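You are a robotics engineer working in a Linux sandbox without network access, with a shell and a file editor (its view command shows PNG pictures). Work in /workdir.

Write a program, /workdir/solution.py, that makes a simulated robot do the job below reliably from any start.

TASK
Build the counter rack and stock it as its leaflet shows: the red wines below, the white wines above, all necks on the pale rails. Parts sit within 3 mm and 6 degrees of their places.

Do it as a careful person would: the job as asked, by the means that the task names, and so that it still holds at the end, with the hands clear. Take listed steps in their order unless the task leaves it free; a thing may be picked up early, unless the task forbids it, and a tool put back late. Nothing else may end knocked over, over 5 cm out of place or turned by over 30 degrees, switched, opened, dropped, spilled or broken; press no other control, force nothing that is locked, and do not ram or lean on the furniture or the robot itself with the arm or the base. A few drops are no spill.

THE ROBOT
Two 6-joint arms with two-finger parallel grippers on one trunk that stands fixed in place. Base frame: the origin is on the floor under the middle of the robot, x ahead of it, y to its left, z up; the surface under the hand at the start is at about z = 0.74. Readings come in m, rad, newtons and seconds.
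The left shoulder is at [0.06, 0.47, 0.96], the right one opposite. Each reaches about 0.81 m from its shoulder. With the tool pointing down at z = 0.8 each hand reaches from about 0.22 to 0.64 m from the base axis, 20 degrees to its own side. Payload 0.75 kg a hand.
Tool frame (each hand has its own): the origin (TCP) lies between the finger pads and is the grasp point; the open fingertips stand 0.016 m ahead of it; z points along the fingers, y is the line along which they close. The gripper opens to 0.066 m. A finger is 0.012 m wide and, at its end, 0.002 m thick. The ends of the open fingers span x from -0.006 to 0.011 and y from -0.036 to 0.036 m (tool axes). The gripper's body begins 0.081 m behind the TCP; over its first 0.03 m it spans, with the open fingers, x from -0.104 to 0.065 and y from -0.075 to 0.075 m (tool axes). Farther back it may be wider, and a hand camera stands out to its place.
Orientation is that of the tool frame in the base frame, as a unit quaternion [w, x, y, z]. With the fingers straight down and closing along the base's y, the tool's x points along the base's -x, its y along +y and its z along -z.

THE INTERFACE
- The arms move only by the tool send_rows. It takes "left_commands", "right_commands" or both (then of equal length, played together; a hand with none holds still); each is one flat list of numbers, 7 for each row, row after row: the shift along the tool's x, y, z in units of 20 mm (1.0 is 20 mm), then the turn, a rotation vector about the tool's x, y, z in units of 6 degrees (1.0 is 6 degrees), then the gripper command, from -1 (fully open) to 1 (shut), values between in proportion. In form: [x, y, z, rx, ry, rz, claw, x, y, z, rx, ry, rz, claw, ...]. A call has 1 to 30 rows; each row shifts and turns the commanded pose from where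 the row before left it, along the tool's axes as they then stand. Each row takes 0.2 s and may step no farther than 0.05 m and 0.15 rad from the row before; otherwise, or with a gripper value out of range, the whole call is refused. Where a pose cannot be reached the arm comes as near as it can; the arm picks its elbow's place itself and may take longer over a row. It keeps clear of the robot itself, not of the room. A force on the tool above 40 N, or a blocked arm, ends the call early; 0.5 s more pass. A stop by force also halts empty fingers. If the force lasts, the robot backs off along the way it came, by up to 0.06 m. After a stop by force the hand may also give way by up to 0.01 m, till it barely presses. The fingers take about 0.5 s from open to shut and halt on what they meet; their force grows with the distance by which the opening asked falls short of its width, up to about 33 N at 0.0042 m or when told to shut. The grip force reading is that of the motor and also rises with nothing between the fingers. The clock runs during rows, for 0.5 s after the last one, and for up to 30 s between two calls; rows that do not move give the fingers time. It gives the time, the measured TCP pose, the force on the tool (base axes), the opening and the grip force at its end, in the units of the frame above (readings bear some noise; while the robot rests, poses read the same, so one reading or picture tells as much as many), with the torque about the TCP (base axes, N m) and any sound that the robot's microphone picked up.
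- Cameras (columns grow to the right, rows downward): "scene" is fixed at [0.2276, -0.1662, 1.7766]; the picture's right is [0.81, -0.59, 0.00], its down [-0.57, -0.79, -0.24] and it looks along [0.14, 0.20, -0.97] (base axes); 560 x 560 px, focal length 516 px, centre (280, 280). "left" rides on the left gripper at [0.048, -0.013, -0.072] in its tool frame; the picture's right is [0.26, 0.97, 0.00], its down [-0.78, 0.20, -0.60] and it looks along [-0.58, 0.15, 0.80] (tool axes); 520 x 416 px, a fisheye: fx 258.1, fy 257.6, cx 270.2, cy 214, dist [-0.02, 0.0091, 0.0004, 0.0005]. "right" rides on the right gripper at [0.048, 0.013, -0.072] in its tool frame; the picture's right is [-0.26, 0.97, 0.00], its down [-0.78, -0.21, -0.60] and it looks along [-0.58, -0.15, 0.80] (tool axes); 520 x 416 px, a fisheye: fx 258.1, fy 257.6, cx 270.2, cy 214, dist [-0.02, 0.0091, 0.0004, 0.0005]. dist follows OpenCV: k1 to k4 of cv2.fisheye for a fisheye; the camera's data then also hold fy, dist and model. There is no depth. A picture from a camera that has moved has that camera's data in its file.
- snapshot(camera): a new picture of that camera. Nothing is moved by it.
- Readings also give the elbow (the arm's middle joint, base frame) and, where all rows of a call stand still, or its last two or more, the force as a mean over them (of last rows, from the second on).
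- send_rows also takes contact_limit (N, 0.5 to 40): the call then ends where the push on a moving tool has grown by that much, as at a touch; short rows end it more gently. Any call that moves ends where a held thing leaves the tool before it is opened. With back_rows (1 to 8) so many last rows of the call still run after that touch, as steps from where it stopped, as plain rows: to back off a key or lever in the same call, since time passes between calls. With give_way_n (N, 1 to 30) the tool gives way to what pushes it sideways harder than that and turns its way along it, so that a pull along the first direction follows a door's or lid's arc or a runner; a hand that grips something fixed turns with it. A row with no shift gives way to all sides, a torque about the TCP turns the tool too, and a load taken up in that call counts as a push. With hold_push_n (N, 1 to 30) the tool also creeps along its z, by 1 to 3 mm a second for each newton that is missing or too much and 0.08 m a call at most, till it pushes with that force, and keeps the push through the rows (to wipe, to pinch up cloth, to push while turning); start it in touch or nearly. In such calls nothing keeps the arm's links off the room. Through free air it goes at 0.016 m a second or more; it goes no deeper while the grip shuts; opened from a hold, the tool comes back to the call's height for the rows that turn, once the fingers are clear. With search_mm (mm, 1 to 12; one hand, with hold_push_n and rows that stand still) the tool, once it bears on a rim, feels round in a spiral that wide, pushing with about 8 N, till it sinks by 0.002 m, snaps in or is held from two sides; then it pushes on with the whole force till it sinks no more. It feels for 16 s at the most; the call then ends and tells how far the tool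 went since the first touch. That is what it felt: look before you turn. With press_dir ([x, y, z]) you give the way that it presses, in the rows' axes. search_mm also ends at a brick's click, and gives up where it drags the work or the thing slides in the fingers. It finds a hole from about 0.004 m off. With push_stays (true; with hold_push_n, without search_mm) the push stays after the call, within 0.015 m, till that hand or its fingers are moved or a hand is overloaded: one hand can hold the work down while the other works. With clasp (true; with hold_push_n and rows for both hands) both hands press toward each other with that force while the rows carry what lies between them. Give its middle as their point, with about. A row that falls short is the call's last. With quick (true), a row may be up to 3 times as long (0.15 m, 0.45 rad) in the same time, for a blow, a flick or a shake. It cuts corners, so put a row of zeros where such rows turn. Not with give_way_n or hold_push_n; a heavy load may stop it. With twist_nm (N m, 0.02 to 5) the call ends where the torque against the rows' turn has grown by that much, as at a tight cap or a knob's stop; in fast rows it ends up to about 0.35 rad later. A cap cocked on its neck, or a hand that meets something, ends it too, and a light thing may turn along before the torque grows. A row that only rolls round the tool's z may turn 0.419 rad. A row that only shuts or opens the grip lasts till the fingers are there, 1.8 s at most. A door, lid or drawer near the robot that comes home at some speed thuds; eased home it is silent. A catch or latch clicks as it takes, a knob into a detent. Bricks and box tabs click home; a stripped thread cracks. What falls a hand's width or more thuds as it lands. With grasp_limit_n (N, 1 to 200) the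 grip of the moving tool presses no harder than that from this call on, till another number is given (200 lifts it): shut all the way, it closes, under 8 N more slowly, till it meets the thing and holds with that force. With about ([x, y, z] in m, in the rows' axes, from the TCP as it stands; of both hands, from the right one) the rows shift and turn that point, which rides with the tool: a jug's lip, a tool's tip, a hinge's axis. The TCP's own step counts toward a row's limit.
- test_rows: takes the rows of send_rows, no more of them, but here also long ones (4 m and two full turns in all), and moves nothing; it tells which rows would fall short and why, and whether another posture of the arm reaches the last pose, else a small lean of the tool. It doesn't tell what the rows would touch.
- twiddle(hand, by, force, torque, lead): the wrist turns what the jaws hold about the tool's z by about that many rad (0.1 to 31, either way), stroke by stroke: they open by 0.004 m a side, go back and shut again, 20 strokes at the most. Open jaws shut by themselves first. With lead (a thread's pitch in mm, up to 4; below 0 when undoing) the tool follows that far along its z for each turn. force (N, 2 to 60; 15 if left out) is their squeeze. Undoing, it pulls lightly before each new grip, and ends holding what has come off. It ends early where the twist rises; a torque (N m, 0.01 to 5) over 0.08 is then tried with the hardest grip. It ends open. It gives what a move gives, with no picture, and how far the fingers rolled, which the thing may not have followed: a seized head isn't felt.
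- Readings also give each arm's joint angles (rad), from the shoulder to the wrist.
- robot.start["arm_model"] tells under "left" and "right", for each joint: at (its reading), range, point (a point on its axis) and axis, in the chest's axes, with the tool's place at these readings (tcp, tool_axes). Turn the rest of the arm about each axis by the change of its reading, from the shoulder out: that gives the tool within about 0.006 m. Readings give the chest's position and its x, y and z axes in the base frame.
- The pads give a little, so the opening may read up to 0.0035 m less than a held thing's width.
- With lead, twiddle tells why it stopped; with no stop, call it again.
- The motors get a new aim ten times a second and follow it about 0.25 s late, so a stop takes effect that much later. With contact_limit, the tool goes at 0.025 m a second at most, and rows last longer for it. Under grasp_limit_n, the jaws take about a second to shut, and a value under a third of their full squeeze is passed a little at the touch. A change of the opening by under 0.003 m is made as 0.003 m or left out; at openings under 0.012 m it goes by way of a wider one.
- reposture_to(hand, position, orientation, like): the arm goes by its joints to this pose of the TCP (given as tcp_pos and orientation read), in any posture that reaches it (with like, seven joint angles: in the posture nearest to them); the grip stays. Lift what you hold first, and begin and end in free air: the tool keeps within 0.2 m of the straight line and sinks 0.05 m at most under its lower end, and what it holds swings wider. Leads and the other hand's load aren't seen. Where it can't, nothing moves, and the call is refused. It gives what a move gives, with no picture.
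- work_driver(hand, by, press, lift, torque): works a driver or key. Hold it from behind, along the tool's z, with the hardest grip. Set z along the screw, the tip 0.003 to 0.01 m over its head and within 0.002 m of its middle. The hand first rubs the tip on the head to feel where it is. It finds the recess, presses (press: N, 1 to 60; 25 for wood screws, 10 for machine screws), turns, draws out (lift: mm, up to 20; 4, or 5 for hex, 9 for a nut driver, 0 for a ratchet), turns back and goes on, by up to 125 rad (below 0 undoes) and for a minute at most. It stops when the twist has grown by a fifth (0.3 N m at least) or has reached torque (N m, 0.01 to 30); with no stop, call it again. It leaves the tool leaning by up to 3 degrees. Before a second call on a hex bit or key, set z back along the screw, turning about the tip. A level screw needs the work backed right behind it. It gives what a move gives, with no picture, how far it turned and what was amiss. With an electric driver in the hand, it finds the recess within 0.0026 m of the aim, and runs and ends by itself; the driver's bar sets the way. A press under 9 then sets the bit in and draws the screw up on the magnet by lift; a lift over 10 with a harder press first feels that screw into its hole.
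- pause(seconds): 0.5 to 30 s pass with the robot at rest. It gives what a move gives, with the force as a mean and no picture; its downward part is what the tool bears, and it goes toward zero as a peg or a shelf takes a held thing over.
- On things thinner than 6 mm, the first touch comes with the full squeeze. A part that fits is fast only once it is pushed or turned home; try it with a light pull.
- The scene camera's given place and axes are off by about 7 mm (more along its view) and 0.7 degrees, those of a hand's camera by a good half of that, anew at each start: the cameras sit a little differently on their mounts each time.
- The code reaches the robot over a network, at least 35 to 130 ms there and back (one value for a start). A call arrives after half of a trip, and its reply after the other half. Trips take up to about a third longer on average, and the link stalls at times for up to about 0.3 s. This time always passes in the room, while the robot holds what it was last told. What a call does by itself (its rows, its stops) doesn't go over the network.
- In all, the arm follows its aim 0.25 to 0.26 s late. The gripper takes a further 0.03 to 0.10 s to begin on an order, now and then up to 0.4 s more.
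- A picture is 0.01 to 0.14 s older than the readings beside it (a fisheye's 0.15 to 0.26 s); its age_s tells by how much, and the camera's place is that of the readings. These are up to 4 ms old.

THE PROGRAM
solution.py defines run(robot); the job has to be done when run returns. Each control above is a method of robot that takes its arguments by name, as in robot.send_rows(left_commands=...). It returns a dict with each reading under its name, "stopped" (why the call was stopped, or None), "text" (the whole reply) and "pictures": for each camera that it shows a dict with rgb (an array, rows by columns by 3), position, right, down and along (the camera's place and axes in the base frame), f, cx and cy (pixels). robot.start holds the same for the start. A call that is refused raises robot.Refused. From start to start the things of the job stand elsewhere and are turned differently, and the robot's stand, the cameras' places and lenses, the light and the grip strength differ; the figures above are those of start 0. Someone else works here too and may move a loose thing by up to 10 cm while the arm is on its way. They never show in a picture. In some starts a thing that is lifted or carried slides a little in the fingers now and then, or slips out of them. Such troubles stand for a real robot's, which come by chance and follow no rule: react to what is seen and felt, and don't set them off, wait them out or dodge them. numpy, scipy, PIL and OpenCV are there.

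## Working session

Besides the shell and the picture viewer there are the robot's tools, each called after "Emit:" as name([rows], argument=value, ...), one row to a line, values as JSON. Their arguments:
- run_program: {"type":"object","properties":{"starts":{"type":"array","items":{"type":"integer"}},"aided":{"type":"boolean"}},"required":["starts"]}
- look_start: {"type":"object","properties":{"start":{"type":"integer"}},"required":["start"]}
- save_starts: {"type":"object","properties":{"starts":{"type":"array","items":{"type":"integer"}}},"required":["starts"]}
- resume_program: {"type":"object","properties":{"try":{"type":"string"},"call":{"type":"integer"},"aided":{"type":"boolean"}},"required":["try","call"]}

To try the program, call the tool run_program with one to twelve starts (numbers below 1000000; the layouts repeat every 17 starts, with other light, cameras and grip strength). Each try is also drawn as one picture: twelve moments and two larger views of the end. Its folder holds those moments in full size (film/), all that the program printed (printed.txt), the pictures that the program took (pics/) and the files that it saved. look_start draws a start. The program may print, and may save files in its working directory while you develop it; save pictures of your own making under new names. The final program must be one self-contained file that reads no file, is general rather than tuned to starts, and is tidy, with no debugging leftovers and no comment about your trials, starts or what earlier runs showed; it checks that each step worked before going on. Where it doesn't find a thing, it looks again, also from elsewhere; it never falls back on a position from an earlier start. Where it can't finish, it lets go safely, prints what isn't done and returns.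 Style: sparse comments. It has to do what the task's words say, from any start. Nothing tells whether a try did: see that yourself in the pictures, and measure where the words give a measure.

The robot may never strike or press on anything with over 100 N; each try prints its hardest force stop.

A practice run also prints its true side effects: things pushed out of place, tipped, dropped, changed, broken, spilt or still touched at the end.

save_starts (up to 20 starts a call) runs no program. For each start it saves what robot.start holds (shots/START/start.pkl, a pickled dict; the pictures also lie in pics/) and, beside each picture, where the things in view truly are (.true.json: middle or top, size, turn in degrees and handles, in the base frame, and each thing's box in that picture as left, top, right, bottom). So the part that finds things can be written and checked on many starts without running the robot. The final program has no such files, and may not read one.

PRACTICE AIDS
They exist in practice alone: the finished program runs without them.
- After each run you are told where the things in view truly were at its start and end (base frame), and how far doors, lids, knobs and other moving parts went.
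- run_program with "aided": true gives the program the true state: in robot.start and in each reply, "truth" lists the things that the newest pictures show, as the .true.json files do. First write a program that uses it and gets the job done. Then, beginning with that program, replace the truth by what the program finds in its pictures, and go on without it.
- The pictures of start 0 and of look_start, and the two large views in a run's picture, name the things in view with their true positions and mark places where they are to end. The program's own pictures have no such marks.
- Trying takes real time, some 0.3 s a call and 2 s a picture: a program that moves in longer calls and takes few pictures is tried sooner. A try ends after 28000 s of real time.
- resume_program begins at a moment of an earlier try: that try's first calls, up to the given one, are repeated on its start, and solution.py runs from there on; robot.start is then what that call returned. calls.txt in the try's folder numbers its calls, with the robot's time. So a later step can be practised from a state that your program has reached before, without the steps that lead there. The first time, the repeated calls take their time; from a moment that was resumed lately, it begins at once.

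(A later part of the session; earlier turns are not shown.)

```bash
cd /workdir/dev && cat src/30_vision.py src/45_search.py
```

```text
# ---------------------------------------------------------------- pictures

class View:
    """A picture with its camera; T is the camera's frame (x right, y down, z along)."""

    def __init__(self, picture):
        self.rgb = np.asarray(picture["rgb"])
        u, _, v = np.linalg.svd(np.array([picture["right"], picture["down"], picture["along"]], float).T)
        self.T = frame(picture["position"], u @ v)
        self.f = np.array([picture["f"], picture.get("fy", picture["f"])], float)
        self.c = np.array([picture["cx"], picture["cy"]], float)
        self.k = np.array(picture["dist"], float) if picture.get("model") == "fisheye" else None
        self.smooth = cv2.GaussianBlur(self.rgb.astype(np.float32), (0, 0), 0.7)
        self.usable = np.zeros(self.rgb.shape[:2], np.uint8)
        self.usable[3:-3, 3:-3] = 1
        if self.k is not None:
            v, u = np.indices(self.usable.shape)
            self.usable[(np.hypot(u - self.c[0], v - self.c[1]) > 1.03 * self.f[0]) | (v > 0.9 * len(v))] = 0
        self.open = self.usable.copy()
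        self.ridges, self.maps = None, {}

    @property
    def eye(self):
        return self.T[:3, 3]

    def bend(self, t):
        k, t2 = self.k, t * t
        return 1 + t2 * (k[0] + t2 * (k[1] + t2 * (k[2] + t2 * k[3])))

    def project(self, P):
        Q = local(self.T, P)
        if self.k is None:
            return Q[..., :2] / np.maximum(Q[..., 2:], 1e-4) * self.f + self.c
        r = np.hypot(Q[..., 0], Q[..., 1]) + 1e-12
        t = np.arctan2(r, Q[..., 2])
        return Q[..., :2] * (t * self.bend(t) / r)[..., None] * self.f + self.c

    def at(self, image, uv):
        """Nearest pixels of the image; its border stands for all that lies outside."""
        u = np.clip(np.rint(uv[..., 0]), 0, image.shape[1] - 1).astype(np.intp)
        v = np.clip(np.rint(uv[..., 1]), 0, image.shape[0] - 1).astype(np.intp)
        return image[v, u]

    def cover(self, mask, P, margin):
        """Clears the mask where the convex hull of the points shows."""
        P = P[local(self.T, P)[:, 2] > 5 * MM]
        if len(P) > 2:
            hull = cv2.convexHull(np.clip(np.rint(self.project(P)), -3000, 3000).astype(np.int32))
            cv2.fillConvexPoly(mask, hull, 0)
            cv2.polylines(mask, [hull], True, 0, 2 * margin + 1)

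    def visible(self, P, blockers):
        seen = self.at(self.usable, self.project(P)) > 0
        for thing in blockers:
            if seen.any():
                seen[seen] = ~thing.hides(P[seen], self.eye)
        return seen

    def slope(self, P):
        """Pixels per metre: the picture's two axes by the room's three."""
        uv = self.project(P)
        return uv, np.stack([self.project(P + 1e-5 * e) - uv for e in np.eye(3)], -1) / 1e-5

    def strength(self, uv, normal, sign, reach):
        """Edge strength on short lines across the expected edges."""
        offsets = np.arange(-reach - 2, reach + 3)
        grid = (uv[:, None] + offsets[:, None] * normal[:, None]).astype(np.float32)
        line = cv2.remap(self.smooth, grid[..., 0], grid[..., 1], cv2.INTER_LINEAR, borderMode=cv2.BORDER_REPLICATE)
        change = (line[:, 2:] - line[:, :-2]) / 2
        size = norm(change) * (change.sum(-1) * sign[:, None] <= 0)
        return size, (line[:, 2:] + line[:, :-2]).mean(-1) / 2


class Outline:
    """The edges of a thing as the view should show them."""

    def __init__(self, view, thing, seen):
        rows = thing.edges(view.eye)[seen]
        self.P = rows[:, :3]
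        self.uv, self.slope = view.slope(self.P)
        along = np.einsum("nij,nj->ni", self.slope, rows[:, 3:6])
        self.weight = np.minimum(norm(along) / 3, 1)
        self.normal = unit(np.c_[along[:, 1], -along[:, 0]])
        self.pull = np.einsum("ni,nij->nj", self.normal, self.slope)
        self.sign = np.sign((self.pull * rows[:, 6:]).sum(1))
        self.across = np.abs(unit(rows[:, 3:6]) @ thing.axis) < 0.93

    def jacobian(self, pivot):
        return np.c_[self.pull, np.cross(self.P - pivot, self.pull)]

    def peaks(self, view, reach):
        """Offsets of the edges found across each sample, and how clear each is."""
        size, level = view.strength(self.uv, self.normal, self.sign, reach)
        left, mid, right = size[:, :-2], size[:, 1:-1], size[:, 2:]
        offset = np.arange(-reach, reach + 1) + 0.5 * (left - right) / np.minimum(left - 2 * mid + right, -1e-6)
        contrast = mid / (0.035 * level[:, 1:-1] + 3.5)
        clear = np.where((mid >= left) & (mid > right), contrast ** 2 / (1 + contrast ** 2), 0) ** 2
        return np.where(clear > 0, offset, 0), clear


def fit(views, fixed, loose=(), held=(), blockers=(), camera=None, pivot=None, reaches=(6, 3, 2)):
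    """Moves the first view's camera and the loose and held things till their edges match the pictures.

    camera is the spread of that camera's pose about the pivot; loose and held are pairs of thing and
    spread, and held things ride with the camera. Gives each thing's share of matched edges with the
    number of its edges in sight, and the covariance of each moved pose.
    """
    pairs = list(loose) + list(held)
    things = list(fixed) + [thing for thing, _ in pairs]
    riding = [thing for thing, _ in held]
    spreads = [np.zeros((6, 6)) if camera is None else camera] + [S for _, S in pairs]
    pivot = views[0].eye if pivot is None else pivot
    first = [views[0].T] + [thing.T for thing, _ in pairs]
    x = np.zeros(6 * len(spreads))
    seen = {}
    for reach in reaches:
        blocks = []
        for view in views:
            if reach > 2 or view not in seen:
                points = [thing.edges(view.eye)[:, :3] for thing in things]
                seen[view] = np.split(view.visible(np.vstack(points), things + list(blockers)),
                                      np.cumsum([len(P) for P in points])[:-1])
            for i, thing in enumerate(things):
                if seen[view][i].any():
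                    outline = Outline(view, thing, seen[view][i])
                    J = np.zeros((len(outline.P), len(x)))
                    if view is views[0] and thing not in riding:
                        J[:, :6] = -outline.jacobian(pivot) @ spreads[0]
                    k = i - len(fixed) + 1
                    if k > 0:
                        J[:, 6 * k:6 * k + 6] = outline.jacobian(thing.p) @ spreads[k]
                    blocks.append((J, *outline.peaks(view, reach), outline.weight, outline.across, np.full(len(J), i)))
        if not blocks:
            return {thing: (0.0, 0.0) for thing in things}, [S @ S.T for S in spreads]
        J, offset, clear, weight, across, owner = (np.concatenate(part) for part in zip(*blocks))
        step = np.zeros(len(x))
        for width in np.geomspace(max(0.6 * reach, 0.7), max(0.22 * reach, 0.55), 6):
            odds = clear * np.exp(-0.5 * ((offset - (J @ step)[:, None]) / width) ** 2)
            total = odds.sum(1)
            aim = (odds * offset).sum(1) / (total + 1e-12)
            W = weight * total / (total + 0.12) * np.minimum(clear.max(1) + 0.1, 1) / max(1.2, width) ** 2
            H = (J * W[:, None]).T @ J + np.eye(len(x))
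            step = np.linalg.solve(H, (J * W[:, None]).T @ aim - x)
        x += step
        moves = [S @ x[6 * k:6 * k + 6] for k, S in enumerate(spreads)]
        views[0].T = twisted(first[0], moves[0], pivot)
        for (thing, _), T, move in zip(pairs, first[1:], moves[1:]):
            thing.T = twisted(T, move)
            if thing in riding:
                thing.T = twisted(thing.T, moves[0], pivot)
    match = (clear * np.exp(-0.5 * (offset - (J @ step)[:, None]) ** 2)).max(1) * weight
    counts = np.bincount(owner, weight, len(things))
    shares = np.minimum(np.bincount(owner, match, len(things)) / (counts + 1),
                        (np.bincount(owner, match * across, len(things)) + 3) / (np.bincount(owner, weight * across, len(things)) + 3) + 0.1)
    C = np.linalg.inv(H)
    return (dict(zip(things, zip(shares, counts))),
            [S @ C[6 * k:6 * k + 6, 6 * k:6 * k + 6] @ S.T for k, S in enumerate(spreads)])


def edge_maps(view, blur):
    """For each of eight directions: how near a clear edge across that direction is."""
    if view.ridges is None:
        gx, gy = (cv2.Sobel(view.smooth, cv2.CV_32F, *d, scale=1 / 8) for d in ((1, 0), (0, 1)))
        xx, yy, xy = (gx * gx).sum(-1), (gy * gy).sum(-1), (gx * gy).sum(-1)
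        contrast = (xx + yy) / (0.035 * view.smooth.mean(-1) + 3.5) ** 2
        way = 0.5 * np.arctan2(2 * xy, xx - yy)
        size = np.sqrt(xx + yy)
        v, u = np.indices(size.shape, np.float32)
        crest = np.ones(size.shape, bool)
        for s in (1, -1):
            crest &= size >= cv2.remap(size, u + s * np.cos(way), v + s * np.sin(way), cv2.INTER_LINEAR)
        clear = crest * (contrast / (1 + contrast)) ** 2 * view.usable
        view.ridges = [(clear * np.maximum(np.cos(2 * (way - k * np.pi / 8)), 0) ** 3).astype(np.float32) for k in range(8)]
    if blur not in view.maps:
        view.maps[blur] = np.stack([np.minimum(cv2.GaussianBlur(r, (0, 0), blur) * 2.5 * blur, 1) for r in view.ridges])
    return view.maps[blur]


def evidence(view, uv, normal, blur):
    maps = edge_maps(view, blur)
    way = np.rint(np.arctan2(normal[..., 1], normal[..., 0]) * 8 / np.pi).astype(np.intp) % 8
    u = np.clip(np.rint(uv[..., 0]), 0, maps.shape[2] - 1).astype(np.intp)
    v = np.clip(np.rint(uv[..., 1]), 0, maps.shape[1] - 1).astype(np.intp)
    return maps[way, v, u]


def template_scores(views, shape, rows, poses, blur):
    """Mean edge evidence for an outline in each of many poses. A round shape turns its x to the eye."""
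    scores = []
    rows = rows.astype(np.float32)
    for T in np.array_split(poses.astype(np.float32), len(poses) * len(rows) // 100000 + 1):
        found, expected = 0, 4
        for view in views:
            if isinstance(shape, Turned):
                T[:, :3, 1] = unit(np.cross(T[:, :3, 2], view.eye - T[:, :3, 3]))
                T[:, :3, 0] = np.cross(T[:, :3, 1], T[:, :3, 2])
            uv = view.project(apply(T, rows[:, :3]))
            along = view.project(apply(T, rows[:, :3] + rows[:, 3:6])) - uv
            weight = np.minimum(norm(along) / 3, 1) * view.at(view.open, uv)
            found = found + (weight * evidence(view, uv, along[..., ::-1] * (1, -1), blur)).sum(1)
            expected = expected + weight.sum(1)
        scores.append(found / expected)
    return np.concatenate(scores)


def hunt(views, things, blockers, S, pivot, seed=0, samples=260):
    """The shift and turn of the things together, within the spread S, that best meets the pictures' edges."""
    outlines = [Outline(view, thing, view.visible(thing.edges(view.eye)[:, :3], list(things) + list(blockers)))
                for view in views for thing in things]
    P, uv, slope, normal, weight, sign = (np.concatenate([getattr(o, name) for o in outlines])
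                                          for name in ("P", "uv", "slope", "normal", "weight", "sign"))
    if weight.sum() < 5:
        return np.zeros(6)
    rng = np.random.default_rng(seed)
    odds = weight * (1 + 2 * np.abs(sign))
    some = rng.choice(len(P), samples, p=odds / odds.sum())
    source = np.repeat(np.arange(len(outlines)) // len(things), [len(o.P) for o in outlines])[some]
    J = (np.concatenate([slope, np.cross((P - pivot)[:, None], slope)], 2)[some] @ S).astype(np.float32)
    mean, width = np.zeros(6), np.eye(6)
    for count, keep in ((2500, 50), (1000, 35), (700, 30), (500, 25), (300, 20)):
        x = mean + rng.normal(size=(count, 6)) @ width.T
        scatter = np.sqrt(((J @ width) ** 2).sum((1, 2)).mean() / 2)
        blur = min((1.2, 2.0, 3.2, 5.0), key=lambda b: abs(b - 0.45 * scatter))
        places = uv[some] + (x.astype(np.float32) @ J.reshape(-1, 6).T).reshape(count, -1, 2)
        score = sum(evidence(views[i], places[:, source == i], normal[some][source == i], blur).sum(1) for i in set(source))
        best = x[np.argsort(0.002 * (x * x).sum(1) - score / samples)[:keep]]
        share = np.linspace(1, 0.1, keep) ** 2
        mean = np.average(best, 0, share)
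        width = root(np.cov(best.T, aweights=share) + 0.05 * width @ width.T)
    return S @ best[:5].mean(0)


def felt_tone(red, green, blue):
    return 3 * np.clip(green - red - np.percentile(cv2.blur(green - red, (7, 7)), 97) + 0.1, -0.03, 0.07)


def paper_tone(red, green, blue):
    return blue


def find_sheet(views, tone, half, poses, filled=0.0):
    """The pose in which a rectangle is most clearly higher in tone than what surrounds it."""
    rim = rectangle(half, 0, 50 * MM)
    inward = 10 * MM * unit(np.cross(rim[:, 3:6], EZ))
    face = grid(np.linspace(-0.8, 0.8, 5), np.linspace(-0.92, 0.92, 13), [0]) * half
    score = 0
    for view in views:
        image = np.where(view.usable, cv2.GaussianBlur(tone(*np.log(view.smooth + 10).transpose(2, 0, 1)), (0, 0), 3), np.nan)
        inside, outside, middle = (view.at(image, view.project(apply(poses, P)))
                                   for P in (rim[:, :3] + inward, rim[:, :3] - inward, face))
        score = score + np.nansum(np.clip(inside - outside, -0.2, 0.3), 1) + filled * np.nansum(middle, 1)
    return poses[score.argmax()]


def find_mount(views, nominal, width):
    """The hand camera's true place on the tool, from the outline of the dark fingers."""
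    fingers = Thing("fingers", np.eye(4), FingerOutline(width))
    shifts = grid(*[np.arange(-n, n + 1) * 1.2 * MM for n in (11, 8, 13)])
    score = 0
    for view in views:
        view.T = nominal
        outline = Outline(view, fingers, slice(0, None, 2))
        grey = np.log(cv2.GaussianBlur(view.smooth.mean(-1), (0, 0), 1.5) + 15)
        uv, inward = view.project(outline.P - shifts[:, None]), 3.5 * outline.normal * outline.sign[:, None]
        score = score + np.clip(view.at(grey, uv - inward) - view.at(grey, uv + inward), -0.3, 0.6).mean(1)
    for view in views:
        view.T = shifted(nominal, shifts[score.argmax()])
    coarse = views[0].T
    fit(views, [], loose=[(fingers, spread(3, 0.25))], reaches=(4, 3, 2))
    return inv(fingers.T) @ coarse


# ---------------------------------------------------------------- finding loose parts

LYING = ry(np.pi / 2)
# The bright kind first; then ways to rest: turn, height of the middle, steps of place and of yaw, range of yaw.
ATTITUDES = ((BOTTLES, [(LYING, BOTTLE_R, 7 * MM, 6, 360)]),
             (RAILS, [(np.eye(3), RAIL_HALF[2], 5 * MM, 3, 180)]),
             (("post",), [(np.eye(3), PIN_END, 2.5 * MM, 360, 360), (LYING, POST_R, 4 * MM, 12, 180)]))


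def ground(board, P):
    return np.where((np.abs(local(board.T, P)[..., :2]) < BOARD_HALF[:2]).all(-1), BOARD_Z, TABLE_Z)


def rest_spread(thing, board, shift_mm):
    """How far a resting thing may be from its pose. Across the board's edge it may lean."""
    half = thing.shape.half
    turn = min(shift_mm * MM / half.max() / DEG * 0.8, 8)
    if abs(thing.axis[2]) > 0.7:
        return spread((shift_mm, shift_mm, 0.4), (0.4, 0.4, 4 * shift_mm * (thing.kind in RAILS)))
    R = np.c_[unit(np.cross(thing.axis, EZ)), thing.axis, EZ]
    if np.ptp(ground(board, np.vstack([thing.spine(1) + side * half.min() * R[:, 0] for side in (-1, 1)]))) > 0:
        return spread((shift_mm, shift_mm, 0.4 * shift_mm), (turn, 3.5 * shift_mm * (thing.kind in RAILS), turn), R)
    return spread((shift_mm, shift_mm, 0.4), (0.3, 0.3, turn), R)


class Search:
    """Looks for loose parts in a set of pictures whose cameras are known."""

    def __init__(self, views, board, known):
        self.views, self.board, self.known = views, board, []
        for view in views:
            view.open = view.usable.copy()
            rim = np.rint(view.project(apply(board.T, rectangle(BOARD_HALF, 0, 10 * MM)[:, :3]))).astype(np.int32)
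            for a, b in zip(rim, rim[1:]):
                if norm(a - b) < 40:
                    cv2.line(view.open, a.tolist(), b.tolist(), 0, 3)
            for shape, at in board.shape.members[1:]:
                view.cover(view.open, apply(board.T, shape.lines[:, :3] + at), 1)
        for thing in known:
            self.explain(thing)

    def explain(self, thing):
        self.known.append(thing)
        for view in self.views:
            view.cover(view.open, thing.edges(view.eye)[:, :3], 1)

    def proposals(self, lead, kind, R, height, step, turn, full):
        """Distinct poses, best first, that the lead picture suggests and the others bear out."""
        shape = SHAPES[kind]
        places = grid(np.arange(0.2, 0.76, step), self.board.p[1] + np.arange(-0.56, 0.56, step), [0.0])
        places[:, 2] = ground(self.board, places) + height
        strays = (edge_maps(lead, 1.2).max(0) > 0.35) & (lead.open > 0)
        gap = lead.at(cv2.distanceTransform((~strays).astype(np.uint8), cv2.DIST_L2, 3), lead.project(places))
        places = places[(gap < (shape.half[0] + 6 * MM) * lead.f[0] / norm(places - lead.eye))
                        & (lead.at(lead.usable, lead.project(places)) > 0)]
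        for thing in self.known:
            places = places[thing.distance(places) > 0.6 * shape.half[0]]
        if not len(places):
            return []
        eye = R.T @ (0.25 * EZ if height < PIN_END else np.array([0.1, 0, 0.22]))
        model = Thing(kind, np.eye(4))
        rows = model.edges(eye)
        rows = rows[~model.hides(rows[:, :3], eye)]
        poses = frames(places, [rz(a) @ R for a in np.arange(0, full, turn) * DEG])
        for views, count, keep in (([lead], 14, 20000), ([lead], 50, 2500), (self.views, 70, 600)):
            some = rows[np.linspace(0, len(rows) - 1, count).astype(int)]
            scores = template_scores(views, shape, some, poses, 1.2 if kind == "post" and len(views) == 1 else 2.0)
            poses = poses[np.argsort(-scores)[:keep]]
        distinct = []
        while len(poses) and len(distinct) < 8:
            distinct.append(poses[0])
            poses = poses[Thing(kind, poses[0]).distance(poses[:, :3, 3]) > 8 * MM]
        return distinct

    def colour(self, thing):
        """Its colour over the board's, as logarithms of red, green and blue."""
        P = thing.spine(0.6)
        felt = apply(self.board.T, grid(np.linspace(-0.15, 0.15, 12), np.linspace(-0.37, 0.37, 30), [0]))
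        ratios = []
        for view in self.views:
            seen, around = view.visible(P, self.known), view.at(view.open, view.project(felt)) > 0
            if seen.any() and around.sum() > 10:
                ratios += list(np.log((view.at(view.smooth, view.project(P[seen])) + 8)
                                      / (np.median(view.at(view.smooth, view.project(felt[around])), 0) + 8)))
        return np.median(ratios, 0) if ratios else np.zeros(3)

    def lower(self, thing):
        """Brings the thing to rest on what lies under it."""
        for _ in range(2):
            P = apply(thing.T, thing.shape.skin)
            thing.T = shifted(thing.T, -min(self.board.distance(P).min(), P[:, 2].min() - TABLE_Z) * EZ)

    def refine(self, thing, shift_mm, seed=0):
        S = rest_spread(thing, self.board, shift_mm)
        thing.T = twisted(thing.T, hunt(self.views, [thing], self.known, S, thing.p, seed))
        marks, _ = fit(self.views, [], [(thing, S)], blockers=self.known + [self.board], reaches=(3, 2))
        share, count = marks[thing]
        return share * min(count / 25, 1)

    def named(self, kinds, T):
        return Thing(kinds[-1] if self.colour(Thing(kinds[0], T))[1] < 0 else kinds[0], T)

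    def judge(self, kinds, T):
        """The part that the pictures show near this pose, and how well they show it."""
        starts = [T]
        if kinds == RAILS:
            starts = [shifted(T @ frame(R=ry(k * np.pi / 2)), s * T[:3, 0] - 3 * MM * (k % 2) * EZ)
                      for k in (0, 1, 3, 2) for s in (0, -8 * MM, 8 * MM)][:10]
        elif kinds == BOTTLES:
            starts.append(T @ frame(R=rx(np.pi)))
        options = []
        for seed, start in enumerate(starts):
            thing = self.named(kinds, start)
            options.append((self.refine(thing, 3.5, seed), thing.T))
            if seed in (2, 6) and not 0.25 < max(score for score, _ in options) < 0.6:
                break
        thing = self.named(kinds, max(options, key=lambda option: option[0])[1])
        for shift_mm in (2, 1):
            self.lower(thing)
            score = self.refine(thing, shift_mm)
        red, green, blue = self.colour(thing)
        if thing.kind == "post":
            score += 0.15 * np.clip((red - blue - 0.8) / 0.4, -1, 0)
        elif thing.kind in RAILS:
            score += 0.15 * np.clip((red - blue - 0.3) / 0.2, -1, 0)
        elif thing.kind == "white":
            score += 0.12 + 0.2 * np.clip((0.2 - red + blue) / 0.2, -1, 0)
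        return score, thing

    def fits_in(self, thing):
        return all(other.distance(thing.spine(0.55)).min() > 0.4 * thing.shape.half.min() for other in self.known)

    def find(self, wanted):
        """Finds as many of the wanted kinds as it can, the large ones first."""
        found = []
        for kinds, attitudes in ATTITUDES:
            missing, doubtful, tried = [kind for kind in wanted if kind in kinds], [], []

            def take(score, thing, least):
                if score > least and thing.kind in missing and self.fits_in(thing):
                    missing.remove(thing.kind)
                    found.append(thing)
                    self.explain(thing)

            for lead, attitude in itertools.product(self.views, attitudes):
                misses = 0
                for T in self.proposals(lead, kinds[0], *attitude) if missing else []:
                    new = all(norm(T[:3, 3] - other[:3, 3]) > 6 * MM for other in tried)
                    if missing and new and misses < 3 and self.fits_in(Thing(kinds[0], T)):
                        tried.append(T)
                        doubtful.append(self.judge(kinds, T))
                        take(*doubtful[-1], 0.56)
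                        misses += doubtful[-1][1] not in found
            for option in sorted(doubtful, key=lambda option: -option[0]):
                take(*option, 0.42)
        return found
```

```bash
cd /workdir/dev && cat harness.py ed.py t30.py build.sh; ls; ls /workdir; nproc
```

```text
# ======== DEV HARNESS ========
import pickle as _pickle, time as _time, traceback as _tb
_LOG, _OUT = [], []
_state = {"truth": None, "t": 0.0}
def _say(*a):
    _OUT.append("%6.1f " % _state["t"] + " ".join(str(x) for x in a))
def _f(v, k=1000, n=1):
    return "[" + " ".join("%.*f" % (n, x * k) for x in np.ravel(v)) + "]"
class _Robot:
    def __init__(self, robot):
        self._r, self.start, self.Refused = robot, robot.start, robot.Refused
        self.calls = 0
    def __getattr__(self, name):
        f = getattr(self._r, name)
        def call(**kw):
            if _state["t"] > 2500: raise RuntimeError("too long")
            r = f(**kw); self.calls += 1
            _state["t"] = r.get("t", _state["t"]); _state["reply"] = r; _state["calls"] = self.calls
            if name == "snapshot":
                _state["truth"] = r.get("truth"); _state["pic"] = r["pictures"][kw["camera"]]
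            if r.get("stopped"): _say("STOPPED", r["stopped"])
            for line in str(r.get("text", "")).splitlines():
                if "sound" in line.lower() or "heard" in line.lower(): _say("TEXT", line)
            return r
        return call
def _wrap(cls, name, after=None, before=None):
    f = getattr(cls, name)
    def g(self, *a, **k):
        pre = before(self, *a, **k) if before else None
        r = f(self, *a, **k)
        if after: after(self, r, pre, *a, **k)
        return r
    setattr(cls, name, g)
def _snap_after(self, view, pre, camera):
    view.pic, view.truth, view.call = _state["pic"], _state["truth"], _state["calls"]
def _reg_before(self, arm, view, q, travel, *a, **k):
    return arm.calibration.predict(q, arm.load, travel)[0], {t: t.T for t in self.things(arm.held)}, arm.hold, _time.process_time()
def _reg_after(self, marks, pre, arm, view, q, travel, focus=None, doubt=None):
    tool = view.T @ inv(arm.mount)
    things = self.things(arm.held) + [arm.held] * bool(arm.held)
    _LOG.append(dict(pic=view.pic, T=view.T, truth=view.truth, things=[(t.kind, t.T) for t in things], tool=tool, width=arm.width, q=q, arm=arm.name, held=bool(arm.held), predicted=pre[0], before=[(t.kind, T) for t, T in pre[1].items()], hold0=pre[2], mount=arm.mount, marks=marks and [marks[t] for t in things], focus=things.index(focus) if focus in things else None))
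    if marks is None:
        return _say("look", len(_LOG) - 1, "FAILED")
    d = twist(pre[0], tool)
    s = "look %d c%d %s %.1fs d%s%s board %.2f base %.2f/%d" % (len(_LOG) - 1, view.call, arm.name[0], _time.process_time() - pre[3], _f(d[:3]), _f(d[3:], 1 / DEG), marks[self.board][0], *marks[self.base])
    if focus is not None and focus is not arm.held:
        s += " focus %.2f/%d moved%s" % (*marks[focus], _f(focus.p - pre[1][focus][:3, 3]))
    if arm.held:
        d = twist(pre[2], arm.hold)
        s += " held %.2f/%d slid%s%s" % (*marks[arm.held], _f(d[:3]), _f(d[3:], 1 / DEG))
    who = arm.held or focus
    tr = view.truth["things"] if isinstance(view.truth, dict) else view.truth
    if who is not None and tr:
        c = lambda t: np.array(t["centre"])
        b = [t for t in tr if "base" in t["name"]]
        if b: _state["off"] = c(b[0]) - 0.02 * EZ - self.base.p
        if "off" in _state:
            near = min(tr, key=lambda t: norm(c(t) - who.p - _state["off"]))
            s += " err%s tilt %s" % (_f(who.p + _state["off"] - c(near)), near["tilt"])
    _say(s)
def _follow_after(self, r, pre, path, **k):
    reply = _state["reply"]
    _LOG2.append(dict(arm=self.name, aim=self.aim.copy(), q=self.q.copy(), goal=path[-1], before=pre[0], slack=pre[1], load=self.load, held=self.held and self.held.kind, force=reply[self.name + "_force"], free=k.get("free", True), n=len(path)))
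    d = twist(self.chain.pose(path[-1]), self.chain.pose(self.q))
    _say("   follow", len(path), "miss", _f(d[:3]), _f(self.q - path[-1], n=0), "F", _f(reply[self.name + "_force"], 1, 0), "w %.1f" % (self.width * 1000))
_LOG2 = []
_wrap(Cell, "snapshot", _snap_after)
_wrap(Cell, "register", _reg_after, _reg_before)
_wrap(Arm, "follow", _follow_after, lambda self, *a, **k: (self.q.copy(), None))
_wrap(Arm, "grip", lambda self, r, pre, o, **k: _say("grip %.1f -> %.1f" % (o * 1000, self.width * 1000)))
_wrap(Arm, "settle", lambda self, r, pre, *a, **k: _say("  settled %.1f" % r))
_wrap(Cell, "survey", lambda self, r, pre: _say("SURVEY", len(self.parts), " ".join(t.kind[:2] + _f(t.p, n=0) for t in self.parts)))
_wrap(Job, "take", None, lambda self, m, giver=None: _say("TAKE", m.part.kind, m.arm.name, "cost %.1f" % m.cost, _f(m.part.p, 1, 3), "->", _f(m.end[:3, 3], 1, 3), "grip", _f(m.grip[:3, 3], n=0), "tool z", _f((m.part.T @ m.approach)[:3, 2], 1, 2), "x", _f((m.part.T @ m.approach)[:3, 0], 1, 2), "giver" * bool(giver)))
_wrap(Job, "put", None, lambda self, m, slot=None: _say("PUT", "slot" if slot else "aside", "cost %.1f" % m.cost, _f(m.end[:3, 3], 1, 3), "tool z", _f((m.end @ m.grip)[:3, 2], 1, 2)))
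def _judge_before(self, part):
    near = min([s for s in SLOTS if s.kind == part.kind], key=lambda s: norm(self.place(s)[:3, 3] - part.p))
    return off_place(part, self.place(near))
_wrap(Job, "judge", lambda self, r, pre, part: norm(pre[0]) < 0.03 and _say("JUDGE", part.kind, _f(pre[0]), "%.1f deg" % (pre[1] / DEG), "seated" if part.seat else "NOT SEATED"), _judge_before)
_wrap(Job, "free_hands", None, lambda self: _say("FREE HANDS"))
_init = Trouble.__init__
def _trouble(self, *a):
    _say("TROUBLE", *a); _init(self, *a)
Trouble.__init__ = _trouble
_run = run
def run(robot):
    t0 = _time.time()
    try:
        _run(_Robot(robot))
    except Exception:
        _say(_tb.format_exc()); print(_tb.format_exc()[-300:])
    print("sim %.0f s, real %.0f s, looks %d, troubles %d" % (_state["t"], _time.time() - t0, len(_LOG), sum("TROUBLE" in l for l in _OUT)))
    open("trace.txt", "w").write("\n".join(_OUT) + "\n")
    _pickle.dump(_LOG, open("log.pkl", "wb")); _pickle.dump(_LOG2, open("moves.pkl", "wb"))
def sub(path, a, b):
    path='/workdir/dev/src/'+path if '/' not in path else path
    s=open(path).read()
    assert s.count(a)==1, (path,s.count(a),a)
    open(path,'w').write(s.replace(a,b))
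from util import *
import re
np.set_printoptions(precision=1,suppress=True)
# per put of a post/rail: the lead errors at each look, and true tilts
for run in sorted(sum((glob.glob(f'/workdir/runs/{p}*/log.pkl') for p in sys.argv[1:]),[])):
    L=pickle.load(open(run,'rb'));tr=open(run.replace('log.pkl','trace.txt')).read().splitlines()
    print(run.split('/')[-2]);cur=None;rows=[]
    for l in tr:
        if 'TAKE' in l: kind=l.split()[2];arm=l.split()[3][0]
        if 'PUT slot' in l and kind in('post','pale','dark'): cur=[]
        elif cur is not None and ' look ' in l and 'held' in l: cur.append(int(l.split()[2]))
        elif cur is not None and ('grip' in l or 'TROUBLE' in l):
            s=''
            for i in cur[1:]:
                e=L[i];B=[T for k,T in e['things'] if k=='base'][0];P=e['things'][-1][1]
                if kind=='post':
                    ax=P[:3,2]*np.sign(P[2,2]); t=local(B,P[:3,3]-PIN_END*ax);t=(t-(np.sign(t[0])*RAIL_X,np.sign(t[1])*HOLE_Y,RAIL_TOP))*1000
                    near=min([t_ for t_ in e['truth'] if 'post' in t_['name']],key=lambda t_:norm(np.array(t_['centre'])-P[:3,3]))
                    s+=' (%.1f %.1f %.0f)%d'%(*t,near['tilt'])
                else:
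                    t=local(B,apply(P,[(0,y,-RAIL_HALF[2]) for y in(-HOLE_Y,HOLE_Y)]));t=(t-np.c_[np.sign(t[:,0])*RAIL_X,np.sign(t[:,1])*HOLE_Y,[RAIL_TOP+POST_HALF+PIN_END]*2])*1000
                    s+=' (%.1f,%.1f %.1f %.0f,%.0f)%d'%(*t[:,0],t[:,1].mean(),*t[:,2],max([t_['tilt'] for t_ in e['truth'] if 'post' in t_['name']]+[0]))
            print(' ',kind,arm,s);cur=None
#!/bin/bash
# build.sh [dev|final]: dev/sol.py always; solution.py with or without the harness
cd /workdir; cat dev/src/*.py > dev/sol.py
[ "$1" = dev ] && cat dev/sol.py dev/harness.py > solution.py
[ "$1" = final ] && cp dev/sol.py solution.py
python -m pyflakes dev/sol.py 2>/dev/null; python -m py_compile dev/sol.py
__pycache__
ba.py
bafinger.py
build.sh
cam.py
ed.py
harness.py
hist.py
k0.py
last_dev.py
lay
lib0.py
plot.py
sheet.py
show.py
sol.py
src
src_ctx3
t1.py
t10.py
t11.py
t12.py
t13.py
t14.py
t15.py
t16.py
t17.py
t18.py
t19.py
t2.py
t20.py
t21.py
t22.py
t23.py
t24.py
t25.py
t26.py
t27.py
t28.py
t29.py
t3.py
t30.py
t31.py
t32.py
t33.py
t34.py
t35.py
t36.py
t37.py
t4.py
t5.py
t6.py
t7.py
t8.py
t9.py
util.py
dev
pics
runs
shots
solution.py
start0
v
2
```

```bash
cd /workdir && tail -60 solution.py; echo ------; cat dev/t37.py; echo -----; ls runs
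```

```text
        for _ in range(SETBACKS):
            try:
                cell.survey()
                for part in cell.parts:
                    self.judge(part)
                if not self.open_step():
                    break
                for _ in range(2 * len(SLOTS)):
                    step = self.open_step()
                    if step:
                        move, slot = self.choose(step)
                        self.take(move)
                        self.deliver(move.arm, slot)
            except Trouble as trouble:
                print(trouble)
                self.free_hands()
        for arm in cell.arms:
            cell.park(arm)
        left = [slot.kind for slot in SLOTS if not self.occupant(slot)]
        print("not done, still to be set: " + ", ".join(left) if left else "the rack is built and stocked")


def run(robot):
    Job(robot).work()


def run(robot):
    import pickle
    arm = Arm(robot, "right")
    T = frame((0.42, -0.1, 0.93), rz(0.3) @ ry(-0.15) @ DOWN)
    arm.sweep([arm.joints_for(T)])
    log = []
    rng = np.random.default_rng(0)
    def play(aims, **kw):
        flat, T = [], arm.chain.pose(arm.aim)
        for aim in aims:
            G = arm.chain.pose(aim); d = twist(T, G); R = T[:3, :3]
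            flat += [float(v) for v in (*(R.T @ d[:3] / 0.02), *(R.T @ d[3:] / (6 * DEG)), -1)]
            T = G
        reply = robot.send_rows(right_commands=flat, **kw)
        arm.read(reply); arm.aim = aims[-1].copy()
        return reply
    r = play([arm.aim])
    for tag in ("one", "three", "eight", "limit", "reposture"):
        for k in range(12):
            top = shifted(T, rng.uniform(-1, 1, 3) * MM)
            r = play(list(np.linspace(arm.aim, arm.chain.solve(shifted(top, 25 * MM * EZ)), 4)[1:]))
            r = play(list(np.linspace(arm.aim, arm.chain.solve(top), 4)[1:]))
            for n in range(1, 7):
                aim = arm.chain.solve(shifted(top, -4 * MM * n * EZ))
                if tag == "one": r = play([aim, aim])
                if tag == "three": r = play(list(np.linspace(arm.aim, aim, 4)[1:]) + [aim])
                if tag == "eight": r = play(list(np.linspace(arm.aim, aim, 9)[1:]) + [aim])
                if tag == "limit": r = play([aim, aim], contact_limit=30)
                if tag == "reposture":
                    G = arm.chain.pose(aim); x, y, z, w = Rotation.from_matrix(G[:3, :3]).as_quat()
                    r = robot.reposture_to(hand="right", position=[float(v) for v in G[:3, 3]], orientation=[float(v) for v in (w, x, y, z)], like=r["right_joint angles"])
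                    arm.read(r); arm.aim = aim
                log.append((tag, n, aim, arm.q.copy(), r["t"], r["right_force"], r["right_ft_torque"], r["right_tcp_pos"]))
    pickle.dump(log, open("steps.pkl", "wb"))
------
from util import *
np.set_printoptions(precision=2,suppress=True,linewidth=200)
L=pickle.load(open(sorted(glob.glob('/workdir/runs/*/steps.pkl'))[-1],'rb'))
ch=Chain(np.array([0.06,-0.47,0.96]))
for tag in dict.fromkeys(l[0] for l in L):
    S=[l for l in L if l[0]==tag]
    D=np.array([np.r_[l[7]-ch.pose(l[2])[:3,3],twist(ch.pose(l[2]),ch.pose(l[3]))[3:]] for l in S]).reshape(-1,6,6)*1e3
    J=np.array([l[3]-l[2] for l in S]).reshape(-1,6,6)*1e3
    print('%-9s'%tag,'sd',(D-D.mean(0)).std((0,1)),'step sd',np.diff(D,axis=1).std((0,1)),'2-step',(D[:,2:]-D[:,:-2]).std((0,1))[:3],'joint step sd',np.diff(J,axis=1).std((0,1)))
print((L[1][2]-L[0][2])*1e3)
-----
002_start0
003_start0
004_start0
004_start12
005_start1
005_start5
006_start0
006_start8
007_start17
007_start18
007_start19
007_start20
007_start21
007_start22
007_start23
007_start24
007_start25
008_start26
008_start27
008_start28
008_start29
008_start30
008_start31
008_start32
008_start33
011_start0
012_start34
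012_start36
012_start44
012_start46
013_start36
014_start36
015_start35
015_start37
015_start39
015_start40
015_start41
015_start42
016_start35
017_start35
018_start35
019_start0
020_start0
021_start0
022_start0
```

```bash
cd /workdir/dev && python t30.py 012 015 | head -70; grep -h "JUDGE post" ../runs/012*/trace.txt | head -40
```

```text
012_start34
  post r  (-0.1 -0.4 2)1 (0.3 0.2 -13)1
  post l  (-0.2 0.5 4)0 (0.3 -0.2 -13)0
  post l  (-0.7 0.1 3)0 (-0.6 0.3 -12)0
  post r  (0.6 -0.5 2)0 (0.2 -0.2 2)0 (-0.7 -0.1 -12)0
  dark l  (-0.1,-0.6 0.7 2,3)0 (-0.1,-0.4 0.2 3,3)0 (-0.3,-0.3 -0.2 -12,-13)0
  pale r  (0.4,-0.2 0.3 3,3)0 (-0.2,1.2 -0.0 -13,-13)0
012_start36
  post r  (-0.6 0.3 2)1 (-0.2 0.2 -12)0
  post r  (-0.3 0.1 3)0 (-0.2 0.2 -12)0
  post r  (-0.7 -0.0 4)1 (-0.4 0.2 -12)0
  post l  (0.9 -0.6 2)1 (1.5 0.6 3)1 (-0.2 -0.3 3)1 (0.3 -0.1 -13)1
  dark r  (-0.2,-0.4 0.4 4,4)0 (-0.6,-0.9 1.1 -13,-12)0
  pale r  (0.0,-0.1 -0.3 3,2)0 (0.3,0.1 -0.0 -14,-13)0
012_start44
  post r  (0.1 0.5 4)1 (0.2 -0.1 -12)1
  post l  (0.2 0.1 3)0 (-0.1 0.4 -12)2
  post r  (-0.6 -0.5 4)1 (0.3 -1.0 4)1 (0.1 -0.3 4)1 (-0.8 0.1 -14)1
  post l  (-0.7 0.6 3)0 (0.4 -0.1 2)0 (-0.2 0.1 -12)0
  dark l  (-1.0,-0.8 1.0 0,1)0 (0.1,0.2 0.1 4,3)0 (0.5,1.5 -1.1 -11,-12)1
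  pale r  (-0.2,-0.1 -0.1 3,3)0 (-0.4,-0.4 -0.6 -14,-13)0
012_start46
  post l  (-0.5 0.1 1)1 (0.1 -0.8 -12)0
  post l  (0.7 0.7 4)0 (0.3 0.4 4)0 (0.3 -0.2 -13)0
  post r  (0.3 -0.1 4)0 (1.4 1.4 1)8 (0.4 -0.7 3)8 (0.7 -0.1 3)0 (0.1 -0.2 -12)1
  post l  (-0.4 -0.0 2)0 (-0.5 -0.4 -12)0
  dark l  (1.2,1.2 0.2 4,4)0 (-0.3,-0.4 0.6 4,4)0 (0.4,-0.5 -0.7 -13,-12)0
  pale r  (0.3,0.2 -0.5 3,3)0 (0.3,0.3 0.3 -14,-13)1
015_start35
  post l  (2.0 0.4 3)1 (-1.2 0.9 4)1 (-0.3 0.2 3)1 (0.2 0.1 -12)1
  post r  (-0.8 0.5 3)0 (0.7 -0.0 3)0 (-0.7 -0.1 -12)0
  post l  (0.6 -0.1 3)1 (3.2 -4.2 1)6 (1.6 -0.3 4)6 (-0.1 0.6 2)2 (-0.0 0.3 -12)5
015_start37
  post l  (0.7 0.5 2)1 (0.9 -0.1 3)0 (0.2 0.6 2)0 (0.3 -0.0 -13)1
  post r  (0.8 -0.2 4)0 (0.1 -1.2 4)1 (0.5 0.1 4)1 (2.0 -1.9 2)13 (2.0 -2.2 4)13 (0.5 0.0 2)0 (3.2 2.1 1)10 (4.4 3.0 7)10 (2.3 -0.0 2)1 (1.4 -0.1 2)1 (5.2 0.4 1)8 (5.6 0.4 5)8
  post r  (1.4 -1.0 3)0 (0.8 -0.6 3)0 (0.3 0.4 4)1 (3.1 1.2 1)10 (4.8 -1.2 4)10 (-0.1 0.6 4)0 (0.2 -0.0 -12)1
  post r  (-0.0 -1.4 2)1 (0.3 0.2 2)1 (1.6 2.4 1)8 (2.6 0.2 4)8 (-0.5 0.5 4)1 (0.2 -0.1 -12)1
  post r  (-0.0 0.3 4)0 (0.1 0.2 -12)0
  pale r  (-0.1,0.3 -0.0 3,2)0 (3.1,2.6 -0.1 -13,-13)2
  dark l  (1.4,0.7 0.4 -2,-2)1 (-0.3,0.1 -0.0 5,5)0 (0.4,0.3 -0.8 -12,-13)1
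015_start39
  post l  (-1.0 -0.9 1)0 (0.8 -0.3 4)1 (1.2 -0.0 4)1 (-0.0 0.5 4)1 (-0.6 -0.1 -13)1
  post r  (0.3 0.8 4)0 (-0.2 0.4 4)0 (2.0 1.1 1)10 (2.1 0.9 6)10 (-0.7 -0.6 3)1 (0.0 0.5 3)1 (0.2 -0.2 -12)1
  post r  (-1.2 1.0 4)1 (-0.1 -0.2 4)1 (0.2 -0.2 -13)1
  post l  (0.2 0.5 3)0 (-0.1 -0.1 -12)1
  dark l  (2.4,-0.9 -2.3 2,3)0 (0.5,-0.0 -1.1 9,9)0 (0.1,-0.6 -0.3 5,4)0 (0.8,0.6 -2.1 -1,-13)2 (-1.1,-0.1 -0.5 10,-4)0 (0.5,0.9 0.7 2,2)0 (-0.7,-0.2 0.7 2,2)0 (2.8,0.7 -0.9 1,2)0 (-0.6,-1.0 -0.9 5,7)0 (-0.4,0.2 -1.8 -1,-12)1 (0.4,0.1 -2.1 13,1)0 (1.8,3.3 1.0 4,4)0 (1.0,2.1 0.3 2,3)0 (1.1,2.7 -1.7 -13,0)2 (-0.2,1.7 -1.5 -2,11)0 (-0.1,0.5 -1.1 6,7)0 (2.6,0.5 -2.5 6,5)0 (-1.2,-1.2 -0.5 5,4)0 (-1.2,0.9 -2.1 -1,0)5 (-0.7,0.6 -1.1 3,3)0 (0.1,0.2 1.7 2,3)0 (-0.0,1.5 -0.5 -1,-0)3 (-2.8,-0.1 1.5 4,3)0 (-2.6,-2.0 0.4 -0,-1)0 (1.1,1.4 -1.3 2,3)0 (-0.1,-0.2 -0.8 4,4)0 (0.9,-0.2 -2.3 -13,-13)2
  pale r  (-0.1,-0.1 -0.0 2,4)0 (0.0,0.5 0.3 -13,-14)0
015_start40
  post r  (0.2 0.0 4)0 (0.3 -0.6 -12)1
  post l  (-0.1 -0.2 3)0 (0.4 -0.1 -14)1
  post r  (1.0 -0.7 3)0 (0.5 0.2 3)0 (-0.1 0.1 -13)1
  post l  (-0.5 -0.2 2)0 (-0.7 0.1 -12)2
  pale r  (0.1,-0.8 -0.7 2,1)0 (0.2,-0.4 0.6 4,5)0 (-0.7,-0.7 0.2 3,5)0 (0.7,1.6 1.4 2,5)0 (0.3,-0.1 -0.4 -13,-13)0
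  dark l  (1.7,0.7 -0.1 3,3)0 (0.4,0.4 0.3 2,3)0 (0.1,-0.1 0.3 -12,-12)0
015_start41
  post r  (0.1 -0.5 3)1 (0.5 -0.5 -14)1
  post r  (0.4 0.1 2)0 (-0.5 -0.2 -12)0
  post r  (-0.1 -0.4 5)0 (0.7 -0.7 3)0 (-0.1 -0.6 3)0 (-0.1 -0.1 -12)1
  post r  (1.3 1.3 3)0 (0.4 1.1 3)1 (-0.8 -1.1 3)1 (-0.1 -0.2 3)1 (0.4 0.2 -13)1
  pale r 
  pale r  (-0.4,-0.2 -0.8 3,1)0 (0.9,0.1 -0.4 2,1)0 (0.1,-0.2 0.1 3,3)0 (2.8,2.9 5.0 -0,0)4 (5.6,5.8 6.5 7,7)146
015_start42
  post r  (0.8 1.1 1)1 (-0.3 -0.6 2)2 (-0.1 -0.1 -12)2
  post r  (-0.3 -0.4 3)0 (0.2 -0.1 -12)0
  post r  (-0.8 0.1 4)0 (-0.4 -0.5 -12)0
  post r  (-0.8 -0.9 4)180 (0.3 -0.4 5)180 (0.7 -0.7 5)180 (0.4 0.5 4)179 (1.5 2.8 1)178 (1.9 3.9 8)178 (-0.5 -0.1 4)180 (-0.9 -0.2 -12)177
  dark l 
  dark l  (0.3,1.7 0.7 0,2)180 (0.4,-0.6 0.3 2,3)180 (4.3,2.2 -2.5 0,-10)178 (4.4,2.2 -2.8 10,-1)177 (0.9,1.3 0.1 2,2)180 (-0.1,1.3 0.5 1,2)180 (0.8,-0.9 1.2 2,2)180 (0.3,-0.4 0.4 2,2)180 (0.9,0.8 -0.6 -12,-12)180
  pale r  (-1.5,-0.7 -2.0 0,1)180 (-0.8,-0.6 -0.6 1,0)180 (-1.5,-0.9 -0.8 2,-0)180 (0.6,0.5 0.1 3,3)180 (0.3,0.4 0.3 -13,-14)180
 158.2 JUDGE post [0.3 0.1 0.4] 0.3 deg seated
 199.3 JUDGE post [0.2 -0.5 0.4] 0.1 deg seated
 226.0 JUDGE post [-0.6 0.2 0.8] 0.0 deg seated
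 264.3 JUDGE post [-0.7 0.2 0.1] 0.2 deg seated
 435.5 JUDGE post [-0.3 0.6 -0.0] 0.0 deg seated
 435.5 JUDGE post [0.4 0.6 -0.0] 0.0 deg seated
 435.5 JUDGE post [-0.8 0.8 0.0] 0.0 deg seated
 435.5 JUDGE post [-0.3 0.4 0.0] 0.0 deg seated
 503.0 JUDGE post [-0.8 0.3 -0.0] 0.0 deg seated
 503.0 JUDGE post [0.3 0.3 -0.0] 0.0 deg seated
 503.0 JUDGE post [-0.5 1.2 -0.0] 0.0 deg seated
 503.0 JUDGE post [-0.9 0.6 0.0] 0.0 deg seated
 585.0 JUDGE post [0.0 0.1 0.7] 0.2 deg seated
 611.1 JUDGE post [0.0 0.4 -0.1] 0.3 deg seated
 638.0 JUDGE post [-0.3 0.5 -0.1] 0.1 deg seated
 677.7 JUDGE post [0.1 -0.1 0.1] 0.1 deg seated
 835.1 JUDGE post [-0.2 0.6 -0.0] 0.0 deg seated
 835.1 JUDGE post [-0.6 0.8 -0.1] 0.0 deg seated
 835.1 JUDGE post [0.2 1.0 -0.0] 0.0 deg seated
 835.1 JUDGE post [0.2 0.2 -0.0] 0.0 deg seated
 268.5 JUDGE post [-0.1 0.0 0.2] 0.1 deg seated
 301.2 JUDGE post [-0.2 0.1 0.6] 0.0 deg seated
 346.8 JUDGE post [-0.6 -0.1 0.2] 0.1 deg seated
 378.0 JUDGE post [-0.1 0.1 0.8] 0.1 deg seated
 558.9 JUDGE post [0.1 -0.0 -0.0] 0.0 deg seated
 558.9 JUDGE post [-0.3 0.6 0.0] 0.0 deg seated
 558.9 JUDGE post [0.4 -0.1 0.0] 0.0 deg seated
 558.9 JUDGE post [0.8 -0.3 -0.0] 0.0 deg seated
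 198.6 JUDGE post [0.1 -0.5 0.9] 0.1 deg seated
 231.7 JUDGE post [0.1 0.1 0.5] 0.5 deg seated
 276.1 JUDGE post [-0.0 0.1 0.3] 0.2 deg seated
 312.8 JUDGE post [-0.4 -0.1 1.3] 0.4 deg seated
 488.3 JUDGE post [-0.3 0.8 0.0] 0.0 deg seated
 488.3 JUDGE post [-0.3 0.5 -0.0] 0.0 deg seated
 488.3 JUDGE post [0.2 0.7 0.0] 0.0 deg seated
 488.3 JUDGE post [-0.3 0.7 -0.0] 0.0 deg seated
```

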